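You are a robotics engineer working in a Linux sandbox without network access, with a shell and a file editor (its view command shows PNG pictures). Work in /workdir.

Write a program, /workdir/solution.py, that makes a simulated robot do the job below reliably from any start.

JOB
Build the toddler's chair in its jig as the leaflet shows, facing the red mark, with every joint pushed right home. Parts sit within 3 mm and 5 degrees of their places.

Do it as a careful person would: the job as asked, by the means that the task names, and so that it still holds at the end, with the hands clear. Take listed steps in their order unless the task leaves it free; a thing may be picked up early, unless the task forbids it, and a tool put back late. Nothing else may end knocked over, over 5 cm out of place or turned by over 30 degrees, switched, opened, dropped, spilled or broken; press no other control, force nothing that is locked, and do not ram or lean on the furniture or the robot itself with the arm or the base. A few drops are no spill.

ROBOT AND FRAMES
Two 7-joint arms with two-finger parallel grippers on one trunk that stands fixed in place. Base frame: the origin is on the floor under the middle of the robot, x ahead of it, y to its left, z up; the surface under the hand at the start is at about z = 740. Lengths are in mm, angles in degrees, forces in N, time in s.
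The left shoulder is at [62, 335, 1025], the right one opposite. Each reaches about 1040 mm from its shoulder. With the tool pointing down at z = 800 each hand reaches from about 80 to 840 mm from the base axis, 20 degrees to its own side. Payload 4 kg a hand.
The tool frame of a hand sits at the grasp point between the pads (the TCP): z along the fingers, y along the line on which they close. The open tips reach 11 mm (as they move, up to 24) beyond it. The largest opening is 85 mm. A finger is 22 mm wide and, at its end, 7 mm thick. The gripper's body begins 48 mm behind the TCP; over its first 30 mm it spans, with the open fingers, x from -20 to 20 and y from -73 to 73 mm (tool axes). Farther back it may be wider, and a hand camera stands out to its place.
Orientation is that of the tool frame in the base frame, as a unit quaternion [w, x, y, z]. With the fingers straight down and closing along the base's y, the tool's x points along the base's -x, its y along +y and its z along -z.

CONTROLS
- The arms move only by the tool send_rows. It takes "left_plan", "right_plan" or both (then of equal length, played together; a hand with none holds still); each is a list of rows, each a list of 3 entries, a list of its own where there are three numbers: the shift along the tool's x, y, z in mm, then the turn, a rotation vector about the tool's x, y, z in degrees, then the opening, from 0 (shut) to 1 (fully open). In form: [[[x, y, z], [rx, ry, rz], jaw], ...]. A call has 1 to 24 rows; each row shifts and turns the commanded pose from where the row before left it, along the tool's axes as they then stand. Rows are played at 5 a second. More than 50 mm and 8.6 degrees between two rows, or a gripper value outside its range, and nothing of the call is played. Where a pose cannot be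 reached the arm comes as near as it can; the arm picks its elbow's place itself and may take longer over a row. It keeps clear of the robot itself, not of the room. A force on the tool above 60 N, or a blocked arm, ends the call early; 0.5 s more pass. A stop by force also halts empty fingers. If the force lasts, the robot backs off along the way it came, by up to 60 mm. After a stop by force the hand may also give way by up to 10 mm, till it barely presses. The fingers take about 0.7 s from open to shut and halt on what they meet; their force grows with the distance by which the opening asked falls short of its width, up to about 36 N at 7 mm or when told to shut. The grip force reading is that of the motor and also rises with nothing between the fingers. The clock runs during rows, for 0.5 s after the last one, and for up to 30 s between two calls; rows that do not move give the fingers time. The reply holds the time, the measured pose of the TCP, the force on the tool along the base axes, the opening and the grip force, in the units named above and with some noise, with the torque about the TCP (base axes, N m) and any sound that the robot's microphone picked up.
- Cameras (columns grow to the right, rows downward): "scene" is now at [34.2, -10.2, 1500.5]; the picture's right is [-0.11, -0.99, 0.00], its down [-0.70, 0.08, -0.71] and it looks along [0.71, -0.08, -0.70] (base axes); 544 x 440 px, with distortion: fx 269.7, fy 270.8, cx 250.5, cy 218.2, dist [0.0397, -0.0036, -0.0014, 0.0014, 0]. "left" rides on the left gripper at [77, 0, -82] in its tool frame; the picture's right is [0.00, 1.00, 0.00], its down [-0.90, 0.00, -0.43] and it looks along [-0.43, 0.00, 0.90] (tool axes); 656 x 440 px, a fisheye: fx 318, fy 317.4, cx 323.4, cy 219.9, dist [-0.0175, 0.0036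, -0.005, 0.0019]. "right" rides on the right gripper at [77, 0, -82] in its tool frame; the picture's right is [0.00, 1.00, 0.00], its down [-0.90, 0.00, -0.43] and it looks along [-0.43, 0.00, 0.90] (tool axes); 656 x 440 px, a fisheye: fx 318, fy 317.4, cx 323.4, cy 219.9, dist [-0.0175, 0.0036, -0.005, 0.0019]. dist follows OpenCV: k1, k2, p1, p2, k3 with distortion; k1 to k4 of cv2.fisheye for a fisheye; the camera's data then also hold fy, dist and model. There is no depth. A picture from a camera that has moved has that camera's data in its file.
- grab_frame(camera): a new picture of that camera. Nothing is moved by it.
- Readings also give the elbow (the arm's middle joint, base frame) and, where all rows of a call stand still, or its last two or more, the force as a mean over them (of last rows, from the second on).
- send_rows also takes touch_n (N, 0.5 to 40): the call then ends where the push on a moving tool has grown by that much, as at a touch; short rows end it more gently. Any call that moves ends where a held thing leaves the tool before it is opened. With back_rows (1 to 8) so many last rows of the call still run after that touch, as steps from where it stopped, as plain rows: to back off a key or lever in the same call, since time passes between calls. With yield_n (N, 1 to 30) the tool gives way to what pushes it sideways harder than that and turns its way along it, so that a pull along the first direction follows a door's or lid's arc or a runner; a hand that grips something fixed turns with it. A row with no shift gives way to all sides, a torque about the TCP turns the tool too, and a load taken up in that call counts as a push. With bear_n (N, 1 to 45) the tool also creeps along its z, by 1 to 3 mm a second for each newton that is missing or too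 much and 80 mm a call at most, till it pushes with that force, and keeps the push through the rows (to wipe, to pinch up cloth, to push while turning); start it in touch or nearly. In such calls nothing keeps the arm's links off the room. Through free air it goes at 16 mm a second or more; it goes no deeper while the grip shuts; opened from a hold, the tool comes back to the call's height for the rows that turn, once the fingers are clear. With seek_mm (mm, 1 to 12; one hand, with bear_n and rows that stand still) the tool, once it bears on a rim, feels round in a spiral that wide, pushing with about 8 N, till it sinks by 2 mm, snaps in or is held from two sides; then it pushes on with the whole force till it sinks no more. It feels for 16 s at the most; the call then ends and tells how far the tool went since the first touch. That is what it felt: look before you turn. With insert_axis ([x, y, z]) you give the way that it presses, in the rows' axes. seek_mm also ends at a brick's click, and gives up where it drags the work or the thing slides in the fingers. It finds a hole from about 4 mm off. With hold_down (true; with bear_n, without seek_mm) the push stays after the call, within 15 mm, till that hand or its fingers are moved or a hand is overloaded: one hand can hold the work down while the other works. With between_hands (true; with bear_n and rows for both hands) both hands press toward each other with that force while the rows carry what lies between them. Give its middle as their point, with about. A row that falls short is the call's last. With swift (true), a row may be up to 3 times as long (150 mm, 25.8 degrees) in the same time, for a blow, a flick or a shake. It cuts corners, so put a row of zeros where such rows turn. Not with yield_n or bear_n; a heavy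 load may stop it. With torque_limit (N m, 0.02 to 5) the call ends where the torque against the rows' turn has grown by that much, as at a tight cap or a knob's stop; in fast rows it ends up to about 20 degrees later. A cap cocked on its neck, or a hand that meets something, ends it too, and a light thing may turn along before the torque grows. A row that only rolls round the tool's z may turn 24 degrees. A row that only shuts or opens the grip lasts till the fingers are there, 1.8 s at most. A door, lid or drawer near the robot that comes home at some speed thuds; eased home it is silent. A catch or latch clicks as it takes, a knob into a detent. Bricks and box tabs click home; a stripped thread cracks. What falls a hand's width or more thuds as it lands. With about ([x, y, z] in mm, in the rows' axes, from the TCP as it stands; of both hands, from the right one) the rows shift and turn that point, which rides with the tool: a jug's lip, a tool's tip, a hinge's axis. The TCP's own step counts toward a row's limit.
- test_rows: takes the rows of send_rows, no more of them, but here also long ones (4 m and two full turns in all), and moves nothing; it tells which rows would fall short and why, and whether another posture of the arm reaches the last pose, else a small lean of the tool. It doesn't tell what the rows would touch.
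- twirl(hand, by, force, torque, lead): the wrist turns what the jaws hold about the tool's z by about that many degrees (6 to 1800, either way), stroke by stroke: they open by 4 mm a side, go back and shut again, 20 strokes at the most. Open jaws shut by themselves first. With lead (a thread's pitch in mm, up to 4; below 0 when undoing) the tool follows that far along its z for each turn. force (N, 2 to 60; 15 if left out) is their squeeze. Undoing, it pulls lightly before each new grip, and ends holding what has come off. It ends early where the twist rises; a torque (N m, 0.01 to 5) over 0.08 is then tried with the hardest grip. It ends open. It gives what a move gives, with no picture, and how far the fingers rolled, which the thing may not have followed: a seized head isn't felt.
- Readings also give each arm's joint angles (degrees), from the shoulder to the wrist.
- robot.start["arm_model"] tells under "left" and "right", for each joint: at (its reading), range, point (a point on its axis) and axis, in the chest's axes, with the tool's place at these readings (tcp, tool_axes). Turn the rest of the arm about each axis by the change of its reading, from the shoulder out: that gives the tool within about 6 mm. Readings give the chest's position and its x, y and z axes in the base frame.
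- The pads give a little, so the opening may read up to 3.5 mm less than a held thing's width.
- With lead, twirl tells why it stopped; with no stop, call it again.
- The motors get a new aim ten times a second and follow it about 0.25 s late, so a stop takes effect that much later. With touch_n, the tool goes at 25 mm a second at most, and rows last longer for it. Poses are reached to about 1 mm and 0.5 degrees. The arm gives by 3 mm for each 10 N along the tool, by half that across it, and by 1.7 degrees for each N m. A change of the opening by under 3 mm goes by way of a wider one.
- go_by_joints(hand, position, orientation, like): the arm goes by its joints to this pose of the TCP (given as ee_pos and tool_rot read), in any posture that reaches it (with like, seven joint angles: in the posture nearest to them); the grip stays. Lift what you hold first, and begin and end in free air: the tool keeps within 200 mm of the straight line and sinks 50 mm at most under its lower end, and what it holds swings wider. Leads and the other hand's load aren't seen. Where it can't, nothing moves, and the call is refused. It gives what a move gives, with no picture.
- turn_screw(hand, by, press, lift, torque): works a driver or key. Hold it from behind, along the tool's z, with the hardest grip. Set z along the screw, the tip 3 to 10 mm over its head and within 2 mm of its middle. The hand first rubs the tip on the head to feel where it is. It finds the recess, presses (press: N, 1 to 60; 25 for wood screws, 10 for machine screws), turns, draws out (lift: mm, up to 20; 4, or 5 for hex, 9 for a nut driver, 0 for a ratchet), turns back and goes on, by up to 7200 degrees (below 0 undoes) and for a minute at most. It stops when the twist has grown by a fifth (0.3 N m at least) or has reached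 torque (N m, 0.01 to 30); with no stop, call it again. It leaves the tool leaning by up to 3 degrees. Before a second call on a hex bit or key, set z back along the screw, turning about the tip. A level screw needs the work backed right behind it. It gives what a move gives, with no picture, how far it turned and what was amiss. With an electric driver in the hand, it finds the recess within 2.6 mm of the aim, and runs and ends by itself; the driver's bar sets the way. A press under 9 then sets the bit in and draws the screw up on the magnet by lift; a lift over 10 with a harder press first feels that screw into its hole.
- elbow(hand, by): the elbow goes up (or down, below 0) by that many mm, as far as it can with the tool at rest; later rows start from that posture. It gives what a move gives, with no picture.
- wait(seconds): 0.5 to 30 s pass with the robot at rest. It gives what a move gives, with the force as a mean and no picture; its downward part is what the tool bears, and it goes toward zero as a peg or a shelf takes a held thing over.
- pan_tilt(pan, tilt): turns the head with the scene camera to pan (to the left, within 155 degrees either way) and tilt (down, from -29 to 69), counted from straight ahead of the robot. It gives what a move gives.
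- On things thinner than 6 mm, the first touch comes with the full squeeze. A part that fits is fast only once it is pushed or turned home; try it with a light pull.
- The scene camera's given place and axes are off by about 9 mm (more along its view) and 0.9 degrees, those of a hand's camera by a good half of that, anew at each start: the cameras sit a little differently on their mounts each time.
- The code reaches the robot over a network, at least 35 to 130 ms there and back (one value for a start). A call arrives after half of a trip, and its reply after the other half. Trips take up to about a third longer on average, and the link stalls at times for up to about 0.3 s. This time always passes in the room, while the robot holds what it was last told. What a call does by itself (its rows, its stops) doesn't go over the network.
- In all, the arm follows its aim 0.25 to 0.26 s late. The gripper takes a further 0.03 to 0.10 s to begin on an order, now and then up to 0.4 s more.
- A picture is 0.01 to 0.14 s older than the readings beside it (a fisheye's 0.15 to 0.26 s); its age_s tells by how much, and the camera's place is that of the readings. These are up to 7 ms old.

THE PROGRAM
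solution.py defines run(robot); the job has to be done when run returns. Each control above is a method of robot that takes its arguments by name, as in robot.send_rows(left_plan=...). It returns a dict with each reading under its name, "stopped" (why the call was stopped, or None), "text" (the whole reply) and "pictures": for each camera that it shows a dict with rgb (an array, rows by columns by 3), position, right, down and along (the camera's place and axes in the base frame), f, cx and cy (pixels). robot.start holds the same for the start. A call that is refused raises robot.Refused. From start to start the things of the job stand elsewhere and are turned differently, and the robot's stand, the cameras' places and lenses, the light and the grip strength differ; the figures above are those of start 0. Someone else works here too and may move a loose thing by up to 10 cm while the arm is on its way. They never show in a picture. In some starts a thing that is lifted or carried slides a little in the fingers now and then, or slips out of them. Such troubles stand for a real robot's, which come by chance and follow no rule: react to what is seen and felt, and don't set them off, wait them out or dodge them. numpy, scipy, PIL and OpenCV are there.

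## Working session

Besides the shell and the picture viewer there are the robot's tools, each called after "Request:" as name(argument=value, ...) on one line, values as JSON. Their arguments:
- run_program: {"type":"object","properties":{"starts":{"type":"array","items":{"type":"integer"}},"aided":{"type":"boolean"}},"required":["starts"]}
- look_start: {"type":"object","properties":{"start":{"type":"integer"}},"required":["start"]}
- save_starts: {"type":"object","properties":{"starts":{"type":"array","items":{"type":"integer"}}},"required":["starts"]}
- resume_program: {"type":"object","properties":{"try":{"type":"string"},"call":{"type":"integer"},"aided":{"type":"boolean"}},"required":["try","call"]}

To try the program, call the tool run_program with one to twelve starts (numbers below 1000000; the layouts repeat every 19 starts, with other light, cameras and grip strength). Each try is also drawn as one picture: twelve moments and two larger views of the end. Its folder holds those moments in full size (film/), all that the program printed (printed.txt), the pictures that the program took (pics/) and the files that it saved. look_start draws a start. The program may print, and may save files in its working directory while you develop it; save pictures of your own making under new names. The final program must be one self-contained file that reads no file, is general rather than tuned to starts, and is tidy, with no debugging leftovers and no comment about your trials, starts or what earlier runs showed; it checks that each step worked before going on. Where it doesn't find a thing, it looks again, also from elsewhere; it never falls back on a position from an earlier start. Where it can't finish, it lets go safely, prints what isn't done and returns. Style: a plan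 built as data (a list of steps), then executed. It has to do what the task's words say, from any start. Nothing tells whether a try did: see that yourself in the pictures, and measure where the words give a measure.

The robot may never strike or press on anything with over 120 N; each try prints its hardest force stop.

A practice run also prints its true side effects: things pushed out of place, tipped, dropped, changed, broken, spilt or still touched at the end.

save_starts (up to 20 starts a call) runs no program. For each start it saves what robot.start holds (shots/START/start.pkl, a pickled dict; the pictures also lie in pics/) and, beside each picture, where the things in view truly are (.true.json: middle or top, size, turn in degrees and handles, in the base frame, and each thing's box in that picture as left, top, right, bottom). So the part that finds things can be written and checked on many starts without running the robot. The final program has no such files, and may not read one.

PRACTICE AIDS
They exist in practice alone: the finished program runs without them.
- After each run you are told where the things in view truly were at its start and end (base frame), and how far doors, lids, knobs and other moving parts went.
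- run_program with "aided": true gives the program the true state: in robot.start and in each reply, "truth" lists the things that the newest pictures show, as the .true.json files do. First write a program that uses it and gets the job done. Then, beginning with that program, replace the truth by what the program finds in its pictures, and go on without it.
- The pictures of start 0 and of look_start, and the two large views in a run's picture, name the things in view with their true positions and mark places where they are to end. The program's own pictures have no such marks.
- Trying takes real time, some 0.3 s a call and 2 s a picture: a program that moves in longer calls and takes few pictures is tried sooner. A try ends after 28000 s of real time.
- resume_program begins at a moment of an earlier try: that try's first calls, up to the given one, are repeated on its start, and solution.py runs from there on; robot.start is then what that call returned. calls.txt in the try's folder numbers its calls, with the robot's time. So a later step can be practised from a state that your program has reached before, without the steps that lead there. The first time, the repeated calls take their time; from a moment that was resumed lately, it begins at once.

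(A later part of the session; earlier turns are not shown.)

```bash
cd /workdir; cat src/j_build.py
```

```text
# ---------------------------------------------------------------------------- building

TOUCH_N, DRAG_N, PUSH_N = 6.0, 7.0, 10.0
# Where a part is tried on its joint, in three rounds with a new look before each.
TAPS = [[(0, 0), (1.2, 0), (-1.2, 0), (0, 1.2), (0, -1.2)],
        [(0, 0), (1.3, 1.3), (-1.3, -1.3), (1.3, -1.3), (-1.3, 1.3)],
        [(0, 0), (2.6, 0), (-2.6, 0), (0, 2.6), (0, -2.6)]]


def reach_for(room, carry):
    """Brings the hand over the body and makes sure of its place."""
    hand, body, thought = carry.hand, carry.body, carry.body.pose
    note('==', carry.step.name, body.middle, cdesc(carry), state=state_of(room))
    hand.other.park()
    hand.travel(carry.pick.lookout)
    hand.grip(85)
    if body is room.rack:
        follow(room, body, [hand.look()])
    else:
        review(hand, body)
    if room.lost or max(offset_of(body.pose, thought)) > 3:
        raise Trouble("the parts do not lie as they were last seen")
    carry.pick.tool = body.pose @ inverse(thought) @ carry.pick.tool
    hand.other.park()


def close_in(hand, way):
    """Takes the open fingers to the approach's pose; False if they meet something on the way."""
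    hand.grip(way.opening)
    hand.travel(way.entry)
    return not hand.line(way.tool, 5, touch_n=TOUCH_N) or offset_of(hand.tool, way.tool)[0] < 3


def shove(room, carry):
    """Slides the rack over the table with the finger tips."""
    hand, offset = carry.hand, (carry.put.tool - carry.pick.tool)[:3, 3]
    reach_for(room, carry)
    if close_in(hand, carry.pick):
        hand.line(shift(*offset + 3 * unit(offset)) @ carry.pick.tool, 5, touch_n=12)
        note('slid', offset, off(hand.tool, shift(*offset) @ carry.pick.tool), hand.reading('ft_force'))
    hand.line(shift(*30 * UP - 3 * unit(offset)) @ hand.aim, 10)
    hand.travel(carry.put.lookout)
    follow(room, carry.body, [hand.look()], offset)


def drag(room, carry):
    """Presses the finger tips on a lying part and draws it along, for as long as they stay on it."""
    hand, offset = carry.hand, (carry.put.tool - carry.pick.tool)[:3, 3]
    reach_for(room, carry)
    close_in(hand, carry.pick)
    floor, stages = carry.pick.tool[2, 3] - 11, int(norm(offset) / 30) + 1
    hand.sink(floor - 2, DRAG_N)
    for _ in range(stages):
        if hand.tool[2, 3] > floor and norm(hand.reading("ft_force")) < 3 * DRAG_N:
            hand.line(shift(*offset / stages) @ hand.aim, 5, bear_n=DRAG_N, insert_axis=(-hand.aim[2, :3]).tolist())
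            carry.body.pose = shift(*offset / stages) @ carry.body.pose
    room.lose(carry.body)
    hand.line(shift(z=30) @ hand.aim, 10)


def draw_back(carry, reason):
    """Gives up a grip that went wrong; the part has to be looked for anew."""
    hand, way = carry.hand, carry.pick
    note('BAD GRIP', reason, hand.opening, off(hand.tool, way.tool))
    hand.load = None
    hand.room.misses.append(way.tool)
    hand.room.lose(carry.body)
    hand.grip(way.opening)
    hand.line(way.entry.tool, 10)
    raise Trouble(reason)


def take_hold(carry):
    """Closes the fingers on the part; False if they meet something on the way or miss it."""
    hand = carry.hand
    if not close_in(hand, carry.pick):
        return False
    with contextlib.suppress(Trouble):
        hand.grip(0)
    if not -4 < hand.opening - carry.grasp.width < 4 + norm(carry.skew) / 2:
        return False
    hand.load = carry.body.at(inverse(carry.grasp.pose))
    if not any(carry.skew):
        # The fingers centre and square the part between them; along the pads it stays where it was.
        miss = inverse(hand.tool) @ carry.pick.tool
        hand.load.pose = shift(*miss[:3, 3] * [1, 0, 1]) @ turn(y=turn_of(miss)[1]) @ hand.load.pose
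    return True


def pick_up(carry):
    """Grips the part and lifts it."""
    hand, body, way = carry.hand, carry.body, carry.pick
    if not take_hold(carry):
        draw_back(carry, f"the fingers did not get hold of the {body.kind}")
    hand.room.remove(body)
    if hand.line(shift(z=way.exit[2, 3] - way.tool[2, 3]) @ hand.aim, 5, touch_n=25):
        hand.line(way.tool, 5, touch_n=25)
        draw_back(carry, f"the {body.kind} does not come free")


def measure_load(hand, views):
    """The held part as the views show it; it may have slid or swung about the line on which the fingers close."""
    tool, bodies, thought = hand.tool, hand.room.bodies, hand.held
    pads = tool @ shift(z=12) @ turn(y=np.degrees(np.arctan2(tool[2, 0], tool[2, 2])))
    play = 0.1 if len(views) == 1 and thought.kind == "post" else 1.0
    options = [fit(thought, views, [0.15, 0.3, 3, 0.2, play, 0.2], bodies, about=pads)]
    for across, down, swing in ((0, 24, 3 * play), (3, 16, 30), (25, 6, 6)):
        slid = settle(thought, views, [across, 0, down, 0, swing, 0], bodies, pads, 1200)
        options.append(fit(slid, views, np.clip([across, 0, down, 0, swing, 0], 0.2, 3), bodies, about=pads))
    shares = [agreement(option, views, bodies)[0] for option in options]
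    merits = shares - np.array([0, 0.04, 0.1, 0.12])
    # A single view cannot tell small shifts along its rays, so those count for little.
    plain = options[int(np.argmax(merits[:2]))]
    for i, option in enumerate(options[2:], 2):
        pixels = [[view.project(apply(body.pose, body.shape.corners)) for view in views] for body in (plain, option)]
        if np.median(norm(np.subtract(*pixels), axis=2), axis=1).max() < 4:
            merits[i] -= 0.2
    seen = options[int(np.argmax(merits))]
    if len(views) > 1 or max(shares) < 0.45:
        freed = [refit(body, views, bodies, 1.6) for body in (thought, seen)]
        askew = max(freed, key=lambda body: evidence(body, views, bodies))
        shares.append(agreement(askew, views, bodies)[0])
        if shares[-1] > max(shares[:-1]) + 0.08:
            seen = askew
    seen = lengthwise(seen, views, bodies, thought.shape.high[0] - 5)
    if seen.kind in MOUTHS:
        seen = identify(seen, views, bodies, 1.3)
    note('held', hand.opening, off(seen.pose, thought.pose), np.round(shares, 2).tolist(), truth_off(seen), held=(seen.kind, thought.pose, seen.pose))
    return seen


def board_offset(hand, step, views):
    """How far the hole in the board lies off the mortise under it, for a peg or a post."""
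    boards = [body for body in hand.room.built.values() if body.kind == "board"]
    if step.kind not in ("peg", "post") or step.name == ASIDE or not boards:
        return np.zeros(3)
    mortise = step.place[:3, 3]
    board = min(boards, key=lambda body: norm(body.middle - mortise))
    if len(views) > 1:
        others = [hand.held, *hand.room.besides(board)]
        seen = fit(settle(board, views, [4, 4, 0, 0, 0, 1.5], others), views, [2, 2, 0, 0, 0, 1], others)
        seen = lengthwise(seen, views, others, 100)
        if evidence(seen, views, others) > evidence(board, views, others) + 10:
            board.pose = seen.pose
    holes = apply(board.pose, [[-HALF_PITCH, 0, 0], [HALF_PITCH, 0, 0]])
    offset = min((holes - mortise) * [1, 1, 0], key=norm)
    if norm(offset) > 8:
        hand.room.lose(board)
        raise Trouble("the board under it has shifted")
    return offset


def look_at_load(hand, closely):
    """Finds how the part sits in the fingers, with the other hand's camera too if need be; returns the views."""
    views = [hand.look()]
    seen = measure_load(hand, views)
    moved = max(np.divide(offset_of(seen.pose, hand.held.pose), [5, 2.5])) > 1
    stood_up = seen.kind in SQUARE and slant_of(hand.tool) > 55
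    if closely or moved or stood_up or agreement(seen, views, hand.room.bodies)[0] < 0.45:
        views += look_across(hand.other, seen.middle - 25 * UP)
        hand.other.park()
        seen = measure_load(hand, views)
    hand.held = seen
    return views


def hand_over(giver, step):
    """Lets the other hand take the held part in a way that suits the step; returns that hand's carry."""
    taker = giver.other
    for _ in range(3):
        taker.park()
        plan = Planner(giver.room).take_over(step, giver, giver.held, giver.grasp)
        if not plan:
            break
        offer, carry = plan
        note('offer', offer.tool[:3, 3], cdesc(carry))
        giver.travel(giver.stance(offer.tool))
        taker.travel(carry.pick.entry)
        giver.held = measure_load(giver, [giver.look(), taker.look()])
        planned, carry.pick.tool = carry.pick.tool, giver.held.pose @ carry.grasp.pose
        if max(offset_of(carry.pick.tool, planned)) < 6:
            leaver, way = (giver, offer) if take_hold(carry) else (taker, carry.pick)
            note('taken', leaver is giver, taker.opening, off(taker.tool, carry.pick.tool), taker.reading('ft_force'))
            leaver.load = None
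            with contextlib.suppress(Trouble):
                leaver.grip(way.opening)
            with contextlib.suppress(Trouble):
                leaver.line(way.exit, 15)
            leaver.line(way.exit)
            leaver.park()
            if taker.load:
                return carry
    raise Stuck(f"the {step.kind} cannot be handed over")


def lower(hand, step, early, aside, force):
    """Lets the held part down into its joint; returns how far from home it stays, or None if it stands on the rim.

    It passes the rim with little force, so that an end that catches there does not swing it in the fingers.
    """
    home = (step.place @ inverse(hand.load.pose))[2, 3]
    past_rim = max(early, 5.0, step.depth - 5 - BOARD_HEIGHT * (step.kind in ("peg", "post", "slat")))
    if norm(aside) > 1.5:
        note('aside', aside)
        if not hand.sink(home + step.depth - 10, force) or hand.line(shift(*-aside) @ hand.aim, 2, touch_n=TOUCH_N):
            return None
    hand.sink(home + past_rim, force)
    if hand.tool[2, 3] > home + past_rim + 2:
        return None
    touched = not hand.sink(home + (early if early > 1 else -12), PUSH_N)
    short = hand.tool[2, 3] - home
    if not -6 < short < max(early + 4, past_rim - 2):
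        return None
    return short if touched else max(short, 3.0)


def set_in(hand, step, way):
    """Lowers the held part into its place; returns the approach and how far from home the part still is.

    A part that stands on the rim is lifted and tried again. One that binds in its joint is left
    there to be pushed, since drawing it out would lift its neighbours.
    """
    early = way.tool[2, 3] - way.entry.tool[2, 3] + step.depth + 6
    for failures, taps in enumerate(TAPS):
        hand.travel(way.lookout)
        views = look_at_load(hand, failures > 0)
        grasp = hand.grasp
        home = step.place @ grasp.pose
        if max(offset_of(shift(z=early) @ home, way.tool)) > 4:
            way = put_approach(hand, step, grasp, hand.room.bodies)
            if way is None:
                raise Trouble(f"the {step.kind} has slid too far in the fingers")
            early = way.tool[2, 3] - home[2, 3]
        aside = board_offset(hand, step, views)
        for tap in taps:
            entry = shift(*aside + (step.depth + 6) * UP) @ step.place @ shift(*tap) @ grasp.pose
            hand.travel(hand.stance(entry) or way.entry)
            try:
                short = lower(hand, step, early, aside, TOUCH_N if step.kind in SQUARE else 1.5 * 2 ** failures)
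                note('in', short is not None, off(hand.tool, home), round(early, 1), tap)
                if short is not None:
                    return way, short
                hand.line(shift(z=entry[2, 3] - hand.aim[2, 3]) @ hand.aim, 5)
            except Slipped:
                note('SLIPPED at the place')
                return way, step.depth
    raise Stuck(f"the {step.kind} does not go into its place")


def let_go(hand, step, way):
    """Opens the fingers and draws them off the part, which is then taken to lie at the step's place."""
    body, hand.load = part(step.kind, step.place), None
    hand.room.lay(body)
    hand.grip(way.opening)
    if hand.room.readings.get('heard'): note('HEARD', hand.room.readings['heard'])
    leave = way.exit[:3, 3] - way.tool[:3, 3]
    leave[2] = max(way.exit[2, 3] - hand.aim[2, 3], min(leave[2], 30))
    hand.line(shift(*leave) @ hand.aim, 10)
    return body


def push_for(hand, body, spot, rise):
    """The stance over a spot from which the shut fingers can press on a body, and their pose there; or None."""
    room, probes, options = hand.room, probes_of(hand_shape(0)), []
    for tool in presses(hand, body, spot, range(0, 60, 10), (0, -25, 25), range(0, 360, 30)):
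        stance = hand.stance(shift(z=rise + 14) @ tool)
        gaps = (room.gap(apply(tool, probes) + z * UP, room.bodies, 8) for z in np.arange(6, rise + 20, 12))
        if stance and hand.stance(shift(z=-14) @ tool) and all(gap > 4 for gap in gaps):
            options.append((slant_of(tool) + abs(stance.joints - hand.joints).max() / 4, stance, tool))
    return by_cost(options)[0][1:] if options else None


def push_home(hand, body, seen):
    """Presses on a part's top, toward its higher end; returns how far from home it stays, or None."""
    slope = seen.pose[2, 0] * (body.kind not in SQUARE)
    for toward in (55, 18, 0) if abs(slope) > 0.03 else (0,):
        spot = body.middle + toward * np.sign(slope) * seen.pose[:3, 0] * [1, 1, 0]
        rise = max(seen.middle[2] - body.middle[2], 0.0) + toward * abs(slope)
        push = push_for(hand, body, spot, rise)
        if push:
            stance, tool = push
            hand.grip(0)
            hand.travel(stance)
            hand.line(shift(z=-14) @ tool, 4, touch_n=PUSH_N)
            short = hand.tool[2, 3] - tool[2, 3]
            note('pushed', round(slant_of(tool)), off(hand.tool, tool)[:3])
            hand.line(stance.tool, 10)
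            return short
    note('NO PUSH')
    return None


def inspect(hand, body, lookout, rise):
    """Where a part that was set in really is, or None; it may stand up to rise short of home."""
    others, tilt = hand.room.besides(body), 4 + min(rise, 24) / 4
    hand.travel(lookout)
    hand.grip(85)
    views, seen, shares = [], None, [0.0]
    for look in (lambda: [hand.look()], lambda: look_across(hand, body.middle),
                 lambda: look_down(hand, *body.middle[:2], -20, body.middle[2] - 100)):
        views += look()
        raised = settle(body.at(shift(z=rise / 2) @ body.pose), views, [3, 3, 4 + rise / 2, tilt, tilt, 2],
                        others, tries=700)
        options = [fit(body, views, [1, 1, 0.2, 0.1, 0.1, 0.5], others), fit(raised, views, [2] * 6, others)]
        shares = [agreement(option, views, others)[0] for option in options]
        seen = options[int(shares[1] > shares[0] + 0.05 and max(offset_of(options[1].pose, body.pose)) > 4.5)]
        seen = identify(seen, views, others, 0.9) if body.kind in SQUARE else lengthwise(seen, views, others, 100)
        note('placed', off(seen.pose, body.pose), np.round(shares, 2).tolist(), truth_off(body), placed=(seen.kind, body.pose, seen.pose))
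        if max(shares) > 0.45 and sits_at(seen, body):
            break
    return seen if max(shares) > 0.4 else None


def sits_at(seen, body):
    return norm(seen.middle - body.middle) < 2.8 and offset_of(seen.pose, body.pose)[1] < 4


def make_sure(hand, step, body, way, short):
    """Pushes home a part that was let go short of it; returns where it then is, or None if it is gone."""
    if step.kind == "peg" and step.name != ASIDE:
        # A seated peg looks much like its empty hole, so it is felt for.
        short = push_home(hand, body, body.at(shift(z=short) @ body.pose))
        if short is not None and short < 2.5:
            return body if short > -2.2 else None
    seen = inspect(hand, body, way.lookout, max(short or 0.0, 0.0))
    for _ in range(3 * (step.name != ASIDE)):
        if seen is None or sits_at(seen, body) and (short or 0.0) < 2:
            break
        before, short = seen, push_home(hand, body, seen)
        off_place = seen.middle - body.middle
        # Touch tells a height better than the cameras do.
        if short is not None and abs(short) < 2 and abs(off_place[2]) < 8:
            seen = seen.at(shift(z=-off_place[2]) @ seen.pose)
        if not sits_at(seen, body) or (short or 0.0) > 3:
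            seen = inspect(hand, body, way.lookout, max(seen.middle[2] - body.middle[2], short or 0.0))
            if seen and max(offset_of(seen.pose, before.pose)) < 1.5:
                break
    if seen and step.name != ASIDE and sits_at(seen, body) and (short or 0.0) > 4:
        return body.at(shift(z=short) @ body.pose)
    return seen


def over_jig(room, body):
    return (abs(apply(inverse(room.jig.pose) @ body.pose, body.shape.skin)[:, :2]).max(1) < 125).any()


def carry_out(room, step):
    """Fetches a part for the step, sets it in, pushes it home and checks it."""
    parts = [body for body in room.loose if body.kind == step.kind]
    if not parts:
        room.lost.append(part(step.kind, step.place))
        raise Trouble(f"no {step.kind} is at hand")
    in_the_way = [body for body in parts if over_jig(room, body)]
    carry = Planner(room).carry(step, in_the_way or parts)
    if not carry:
        room.lose((in_the_way or parts)[0])
        raise Stuck(f"no hand can bring a {step.kind} to its place")
    if carry.step.name in (SHOVE, DRAG):
        (shove if carry.step.name == SHOVE else drag)(room, carry)
        return
    reach_for(room, carry)
    pick_up(carry)
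    if carry.step.name == OFFER:
        carry = hand_over(carry.hand, step)
    hand = carry.hand
    way, short = set_in(hand, carry.step, carry.put)
    body = let_go(hand, carry.step, way)
    seen = make_sure(hand, carry.step, body, way, short)
    if seen is None:
        room.lose(body)
        raise Trouble(f"the {step.kind} is not where it was put")
    if not sits_at(seen, body):
        body.pose = seen.pose
        raise Trouble(f"the {step.kind} does not sit right")
    if carry.step.name == step.name:
        room.loose.remove(body)
        room.built[step.name], room.bumps = body, 0
        if step.kind == "board":
            body.pose = shift(z=body.middle[2] - seen.middle[2]) @ seen.pose


def ease_down(hand):
    """Lowers the held part onto whatever is under it and lets go."""
    start = hand.aim
    hand.line(shift(z=TABLE_Z - hand.held.middle[2]) @ start, 5, touch_n=TOUCH_N)
    body, hand.load = hand.held, None
    hand.room.lose(body)
    hand.grip(min(85.0, hand.opening + 20))
    hand.line(start)


def empty_hands(room):
    """Sets aside whatever a hand still holds."""
    for hand in room.hands:
        if hand.load:
            hand.other.park()
            for stop in free_places(room, hand.held):
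                way = put_approach(hand, stop, hand.grasp, room.bodies)
                if way:
                    let_go(hand, stop, set_in(hand, stop, way)[0])
                    break
            else:
                ease_down(hand)


def put_rack_back(room):
    offset = room.rack_home[:3, 3] - room.rack.pose[:3, 3] if room.rack else np.zeros(3)
    if norm(offset) > 25:
        planner = Planner(room)
        carry = first(planner.shove_rack(share * offset) for share in (1, 0.85, 0.7))
        if not carry:
            raise Stuck("no hand can put the rack back")
        shove(room, carry)
        if offset_of(room.rack.pose, room.rack_home)[0] > 25:
            raise Trouble("the rack is not back in its place")


def take_stock(room):
    """Counts as built the parts that were looked for and found to sit in their places."""
    for step, body in itertools.product(parts_of_plan(room), list(room.loose)):
        if step.name not in room.built and body.kind == step.kind and body in room.loose:
            if any(sits_at(body, body.at(step.place @ symmetry)) for symmetry in symmetries(step.kind)):
                room.loose.remove(body)
                room.built[step.name] = body


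def check_chair(room):
    """Looks the chair over; a part that is no longer in its place counts as lost."""
    views = look_round(room, SEAT)
    note('final', [(b.kind[:2], *np.round(agreement(b, views, room.besides(b)), 2).tolist()) for b in room.built.values()])
    for body in list(room.built.values()):
        if not still_there(body, views, room.besides(body), 0.2):
            room.lose(body)
    if room.lost:
        raise Stuck(f"a {room.lost[0].kind} is no longer in its place")
```

```bash
cd /workdir; cat src/e_reach.py src/f_hand.py
```

```text
# ---------------------------------------------------------------------------- reach and room

SIDE = {"left": 1, "right": -1}
UPPER_ARM, FOREARM, WRIST_TO_TCP = 420.8, 314.3, 309.5
JOINT_LIMITS = np.array([165, 120, 165, 140, 168, 113, 166])
TRUNK_RADIUS = 175.0
DOWN = turn(y=180)


def shoulder_of(side):
    return np.array([60.0, 330.0 * side, 1024.8])


def joints_for(side, tool, swivel=0.0):
    """Joint angles for a tool pose with the elbow swung out by swivel; None if out of range."""
    wrist = tool[:3, 3] - WRIST_TO_TCP * tool[:3, 2] - shoulder_of(side)
    span = norm(wrist)
    if not 280 < span < UPPER_ARM + FOREARM - 4:
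        return None
    ahead = wrist / span
    above = unit(UP - ahead * ahead[2])
    outward = side * unit(np.array([-ahead[1], ahead[0], 0.0]))
    along = (UPPER_ARM ** 2 + span ** 2 - FOREARM ** 2) / (2 * span)
    swung = above * np.cos(np.radians(swivel)) + outward * np.sin(np.radians(swivel))
    elbow = ahead * along + swung * np.sqrt(UPPER_ARM ** 2 - along ** 2)
    angles, axes = [], np.eye(3)
    for link in (elbow, wrist - elbow, tool[:3, 2]):
        x, y, z = link @ axes
        bend = -1 if not angles and x < 0 else 1
        angles += [np.degrees(np.arctan2(bend * y, bend * x)), bend * np.degrees(np.arctan2(np.hypot(x, y), z))]
        axes = axes @ (turn(z=angles[-2]) @ turn(y=angles[-1]))[:3, :3]
    x, y, _ = -tool[:3, 0] @ axes
    joints = np.array(angles + [np.degrees(np.arctan2(y, x))]) * [-side, 1, side, 1, side, 1, side]
    return joints if (abs(joints) < JOINT_LIMITS).all() and joints[5] > 14 else None


def arm_at(side, joints):
    """The tool pose and points along the arm's links at these joint angles."""
    q = joints * np.array([-side, 1, side, 1, side, 1, side])
    pose, points = shift(*shoulder_of(side)), []
    for i, (length, bare) in enumerate(((UPPER_ARM, 1), (FOREARM, 1), (WRIST_TO_TCP, 0.4))):
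        pose = pose @ turn(z=q[2 * i]) @ turn(y=q[2 * i + 1])
        points.append(apply(pose, np.outer(np.linspace(0, bare * length, 8), UP)))
        pose = pose @ shift(z=length)
    return pose @ turn(z=q[6] + 180), np.vstack(points)


@functools.cache
def hand_shape(opening):
    """Fingers, housing and cameras in the tool frame."""
    ring = [(41 * np.cos(a), 41 * np.sin(a)) for a in np.radians(np.arange(22.5, 360, 45))]
    housing = [prism(ring, -210, -95), box((-58, -30), 18, (-126, -80)),
               box((62, 96), 18, (-120, -80)), box((30, 70), 8, (-128, -100)),
               box((35, 78), 47, (-178, -126))]
    return Shape(finger_pieces(opening) + housing, 8)


@functools.cache
def probes_of(shape):
    return np.vstack([shape.corners, shape.edge_points, shape.skin[::2]])


@functools.lru_cache(256)
def bounds_of(shape, pose_bytes):
    corners = apply(np.frombuffer(pose_bytes).reshape(4, 4), shape.corners)
    return corners.min(0), corners.max(0)


def gap_to(points, bodies, most=40.0):
    """The least distance from the points to the bodies, up to most."""
    columns = np.ascontiguousarray(points.T)
    low, high = columns.min(1), columns.max(1)
    bounds = np.reshape([bounds_of(body.shape, body.pose.tobytes()) for body in bodies], (-1, 2, 3))
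    apart = np.maximum(bounds[:, 0] - high, low - bounds[:, 1]).max(1)
    for body, bound in zip(bodies, apart):
        if bound < max(most, 0):
            shape, back = body.shape, inverse(body.pose)
            local = back[:3, :3] @ columns + back[:3, 3:]
            near = np.maximum(shape.low[:, None] - local, local - shape.high[:, None]).max(0) < most
            if near.any():
                most = min(most, float(shape.distance(local[:, near].T).min()))
    return most


def looking_at(target, distance, heading, slant):
    """The tool pose whose camera looks at target toward heading, slant off the vertical."""
    return shift(*target) @ turn(z=heading) @ turn(y=-slant) @ DOWN @ shift(z=-distance) @ inverse(CAMERA)


# ---------------------------------------------------------------------------- moving

CREEP = 0.44  # mm in each row for each newton that a bearing tool lacks


class Trouble(Exception):
    """A step went wrong in a way that a new look and a new plan may mend."""


class Stuck(Trouble):
    """A step went wrong in a way that is likely to come again."""


class Refused(Trouble):
    """The robot did not take a call."""


class Slipped(Trouble):
    """The held part has left the fingers; body is where it last was."""

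    def __init__(self, body):
        super().__init__(f"the {body.kind} slipped out of the fingers")
        self.body = body


@dataclass(eq=False)
class Stance:
    """A tool pose with the joint angles that reach it."""
    tool: np.ndarray
    joints: np.ndarray


@dataclass(eq=False)
class Grasp:
    """The tool's pose in the frame of a part, and the part's width there."""
    pose: np.ndarray
    width: float
    cost: float = 0.0


class Room:
    """What is known to be where, and the robot's latest readings."""

    def __init__(self, robot):
        self.robot, self.readings = robot, robot.start
        self.jig, self.rack, self.rack_home, self.views = None, None, None, []
        self.bodies, self.loose, self.lost, self.holders = [], [], [], []
        self.built, self.done, self.stops, self.misses = {}, set(), [], []
        self.vain_searches = self.bumps = 0
        self.hands = [Hand(self, name) for name in ("right", "left")]

    def call(self, control, **arguments):
        try:
            reply = getattr(self.robot, control)(**arguments)
        except self.robot.Refused as refusal:
            raise Refused(f"{control} was refused: {refusal}") from None
        if "time_s" in reply:
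            self.readings = reply
        return reply

    def besides(self, *bodies):
        return [body for body in self.bodies if body not in bodies]

    def group_of(self, holder):
        """The rack or the stand, and the parts that stand in it, the farthest first."""
        held = [body for body in self.loose
                if body is not holder and lean_of(body.pose) < 5 and holder.distance(body.pose[:3, 3]) < 3]
        return [holder, *sorted(held, key=lambda body: -body.middle[0])]

    def remove(self, body):
        self.bodies, self.loose, self.lost = ([other for other in bodies if other is not body]
                                              for bodies in (self.bodies, self.loose, self.lost))
        self.built = {name: other for name, other in self.built.items() if other is not body}

    def lay(self, body):
        self.bodies.append(body)
        self.loose.append(body)

    def lose(self, body):
        self.remove(body)
        self.lost.append(body)

    def gap(self, points, bodies, most=40.0):
        return gap_to(points, bodies, min(most, points[:, 2].min() - TABLE_Z))


class Hand:
    """One arm with its gripper and camera. load is the held part, placed in the tool frame."""

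    def __init__(self, room, name):
        self.room, self.name, self.side = room, name, SIDE[name]
        self.mount = Mount()
        self.rest = np.array([-20.0 * (self.side > 0), -10, 0, 105, 0, 85, 0])
        self.aim, self.jaw, self.load = self.tool, self.opening / 85, None

    def reading(self, what):
        return np.array(self.room.readings[f"{self.name}_{what}"], float)

    @property
    def tool(self):
        pose = shift(*self.reading("ee_pos"))
        pose[:3, :3] = Rotation.from_quat(np.roll(self.reading("tool_rot"), -1)).as_matrix()
        return pose

    @property
    def joints(self):
        return self.reading("joint angles")

    @property
    def opening(self):
        return float(np.clip(self.reading("opening"), 0, 85))

    @property
    def held(self):
        return self.load.at(self.tool @ self.load.pose)

    @held.setter
    def held(self, body):
        self.load = body.at(inverse(self.tool) @ body.pose)

    @property
    def grasp(self):
        return Grasp(inverse(self.load.pose), self.opening)

    @property
    def other(self):
        return next(hand for hand in self.room.hands if hand is not self)

    def stance(self, tool):
        """A stance for the tool pose with the elbow as high as may be; None if out of reach."""
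        if norm(tool[:3, 3] - WRIST_TO_TCP * tool[:3, 2] - shoulder_of(self.side)) < UPPER_ARM + FOREARM:
            for swivel in (0, -20, 20, -40):
                joints = joints_for(self.side, tool, swivel)
                if joints is not None:
                    return Stance(tool, joints)
        return None

    def arm_gap(self, joints, bodies, other_joints):
        """How far the arm's links stay from the bodies, the table, the trunk and the other arm."""
        (tool, links), (other_tool, others) = arm_at(self.side, joints), arm_at(-self.side, other_joints)
        palms = [apply(pose, [[0, 0, -110], [0, 0, -50]]) for pose in (tool, other_tool)]
        girth = np.r_[np.full(len(links), 55), 110, 80]
        apart = norm(np.vstack([links, palms[0]])[:, None] - np.vstack([others, palms[1]]), axis=2)
        return min(self.room.gap(links, bodies, 120) - 60, norm(links[:, :2], axis=1).min() - TRUNK_RADIUS,
                   (apart - girth - girth[:, None]).min())

    def probes(self):
        points = probes_of(hand_shape(round(self.opening)))
        return np.vstack([points, apply(self.load.pose, probes_of(self.load.shape))]) if self.load else points

    def gap_at(self, joints):
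        """How far the arm, the hand and its load stay from everything else at these joint angles."""
        room, points = self.room, apply(arm_at(self.side, joints)[0], self.probes())
        bodies = room.bodies + ([self.other.held] if self.other.load else [])
        return min(room.gap(points, bodies), max(gap_to(points, room.lost), 3),
                   self.arm_gap(joints, bodies, self.other.joints))

    def _move(self, control, **arguments):
        """Makes a call that moves this hand and tells whether it ended at a touch."""
        stopped = self.room.call(control, **arguments)["stopped"]
        if stopped:
            self.aim = self.tool
        if self.load and (self.opening < 3 or "left the tool" in (stopped or "")):
            fallen, self.load = self.held, None
            raise Slipped(fallen)
        if stopped and "touch_n" not in arguments:
            if "left the tool" in stopped:
                raise Trouble(stopped)
            self.room.bumps += 1
            raise Stuck(stopped)
        return bool(stopped)

    def rows(self, rows, **options):
        return self._move("send_rows", **{f"{self.name}_plan": rows}, **options)

    def line(self, goal, step=25.0, **options):
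        """Moves the tool straight to goal; tells whether a touch ended the move."""
        start = self.aim
        way, twist = goal[:3, 3] - start[:3, 3], turn_of(inverse(start) @ goal)
        count = int(min(24, max(norm(way) / step, norm(twist) / 4) + 1))
        rows = [[(way @ (start @ turn(*twist * i / count))[:3, :3] / count).tolist(),
                 (twist / count).tolist(), self.jaw] for i in range(count)]
        touched = self.rows(rows, **options)
        share = (self.tool[:3, 3] - start[:3, 3]) @ way / (way @ way + 1e-6) if touched else 1.0
        self.aim = shift(*way * share) @ start @ turn(*twist * np.clip(share, 0, 1))
        return touched

    def stay(self, count, **options):
        self.rows([[[0, 0, 0], [0, 0, 0], self.jaw]] * count, **options)

    def grip(self, opening):
        """Sets the fingers to an opening in mm; zero grips as hard as they can."""
        if abs(self.jaw - opening / 85) > 0.01:
            self.jaw = opening / 85
            self.stay(2)

    def bear(self, force, count):
        """Creeps straight down for that many rows, pushing with that force at the most; returns the way made."""
        start = self.tool
        self.stay(count, bear_n=float(force), insert_axis=(-start[2, :3]).tolist())
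        self.aim = shift(z=self.tool[2, 3] - self.aim[2, 3]) @ self.aim
        return start[2, 3] - self.tool[2, 3]

    def sink(self, z, force):
        """Lets the tool creep down to height z, which is steadier than a move by rows; False if it is held up."""
        idle = 0
        while idle < 5 and (way := self.tool[2, 3] - z) > 0.8:
            count = int(min(np.ceil(min(way, 60) / (CREEP * force)), 24))
            gone = self.bear(np.clip(way / (CREEP * count), 1, force), count)
            idle = idle + count if gone < 0.4 else 0
        if idle:
            self.bear(1, 5)
        return not idle

    def swing(self, stance):
        """Goes to a stance along a straight line in the joint angles."""
        quaternion = np.roll(Rotation.from_matrix(stance.tool[:3, :3]).as_quat(), 1)
        self._move("go_by_joints", hand=self.name, position=stance.tool[:3, 3].tolist(),
                   orientation=quaternion.tolist(), like=stance.joints.tolist())
        self.aim = stance.tool

    def travel(self, goal):
        """Goes to a stance; after a refusal or a bump, by another way than the shortest."""
        for refusals in range(4):
            routes = list(itertools.islice(Router(self).routes(goal), 3 * (refusals + self.room.bumps) + 1))
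            if not routes:
                break
            with contextlib.suppress(Refused):
                for stance in routes[-1]:
                    self.swing(stance)
                return
        raise Refused(f"the {self.name} arm has no clear way")

    def park(self):
        """Takes the arm up and back, out of the other's way, and opens the fingers if they are empty."""
        joints = np.r_[self.rest[:6], np.clip(self.joints[6], -150, 150)]
        if abs(joints - self.joints).max() > 12:
            self.travel(Stance(arm_at(self.side, joints)[0], joints))
        if not self.load:
            self.grip(85)

    def view_of(self, picture):
        view = View(picture, self.mount, self.tool, self.opening)
        if self.other.load:
            view.blockers.append(Body("hand", hand_shape(round(self.other.opening)), self.other.tool))
        return view

    def look(self):
        """A picture taken after the arm has come to rest."""
        self.room.call("wait", seconds=0.5)
        return self.view_of(self.room.call("grab_frame", camera=self.name)["pictures"][self.name])


class Router:
    """Finds ways for an arm, as lists of joint angles, that keep clear of everything known."""

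    def __init__(self, hand):
        self.hand, self.probes, self.gap = hand, hand.probes(), functools.cache(hand.gap_at)

    def tool(self, joints):
        return arm_at(self.hand.side, joints)[0]

    def clear(self, start, end, slope):
        """Whether the gap grows by slope per mm of way from both ends, till it is ample."""
        ends = [apply(self.tool(joints), self.probes) for joints in (start, end)]
        length = max(norm(ends[1] - ends[0], axis=1).max(), 2 * abs(np.subtract(end, start)).max())
        shares = np.linspace(0, 1, int(length / 12) + 3)[1:-1]
        at_start, at_end = (min(0.7 * self.gap(joints), self.gap(joints)) - 1 for joints in (start, end))
        needs = np.minimum(at_start + slope * length * shares, at_end + slope * length * (1 - shares))
        needs = np.maximum(needs, np.minimum(length * (0.5 - abs(shares - 0.5)) - 50, 2))
        return all(self.gap(tuple(start + share * np.subtract(end, start))) > min(need, 25)
                   for share, need in zip(shares, needs))

    def raised(self, joints, height):
        """The joint angles with the tool that much higher: straight up if it can, else from the shoulder."""
        stance = self.hand.stance(shift(z=height) @ self.tool(joints))
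        if stance and abs(stance.joints - joints).max() < 60:
            return stance.joints
        return np.clip(joints + height / 10 * np.array([0, -1, 0, 0.5, 0, 0.5, 0]), -JOINT_LIMITS, JOINT_LIMITS)

    def arcs(self, start, end):
        """The straight way, and ever higher ones."""
        marks = start, (start + end) / 2, end
        floors = [self.tool(joints)[2, 3] for joints in marks]
        options = [[]] + [[self.raised(joints, by)] for by in (40, 90) for joints in (start, end)]
        for level in max(floors[::2]) + np.array([5, 50, 110, 180, 260]):
            a, b, c = (self.raised(joints, max(0, level - floor)) for joints, floor in zip(marks, floors))
            options += [[a], [c], [b], [a, c], [a, b, c]]
        for slope, stops in itertools.product((0.15, 0.03), options):
            path = [tuple(joints) for joints in (start, *stops, end)]
            if all(self.gap(joints) > 8 for joints in path[1:-1]):
                if all(self.clear(*stretch, slope) for stretch in zip(path, path[1:])):
                    yield stops

    def detours(self, start, end):
        """Ways found by random steps from both ends."""
        chance, ends = np.random.default_rng(2), (start, end)
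        trees = [[[tuple(end)]] for end in ends]
        for i in range(600):
            own, other = trees[i % 2], trees[1 - i % 2]
            path = own[chance.integers(len(own))][:3]
            step = chance.normal([0, -4, 0, 0, 0, 0, 0], [8, 6, 3, 8, 8, 10, 12]) * chance.uniform(0.2, 1.6)
            joints = tuple(path[-1] + step + chance.uniform(0, 0.6) ** 2 * (ends[1 - i % 2] - path[-1]))
            bent = (np.abs(joints) < JOINT_LIMITS).all() and min(joints[3], joints[5]) > 14
            over_table = not self.hand.load or self.tool(joints)[0, 3] > min(self.tool(end)[0, 3] for end in ends) - 20
            if bent and over_table and self.gap(joints) > 8 and self.clear(path[-1], joints, 0.03):
                own.append(path + [joints])
                for rest in other[:1] + other[:0:-1][:4]:
                    if self.clear(joints, rest[-1], 0.03):
                        stops = (path + [joints] + rest[::-1])[1:-1]
                        yield np.array(stops[::-1] if i % 2 else stops)

    def stages(self, start, end):
        """The robot bends a swing to keep a load from tilting; short stages hold it to the way that was checked."""
        ups = [self.tool(start + share * (end - start))[2, :3] for share in np.linspace(0, 1, 5)]
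        tilt = np.degrees(norm(ups - unit(np.linspace(ups[0], ups[-1], 5)), axis=1).max())
        return np.linspace(start, end, int(np.sqrt(tilt / 3.5)) + 2 if self.hand.load else 2)[1:]

    def routes(self, goal):
        """Lists of stances that lead to goal, the best first."""
        ends = self.hand.joints, goal.joints
        for stops in itertools.chain(self.arcs(*ends), self.detours(*ends)):
            path = [ends[0], *stops, ends[1]]
            stops = [joints for start, end in zip(path, path[1:]) for joints in self.stages(start, end)]
            yield [Stance(self.tool(joints), joints) for joints in stops[:-1]] + [goal]
```

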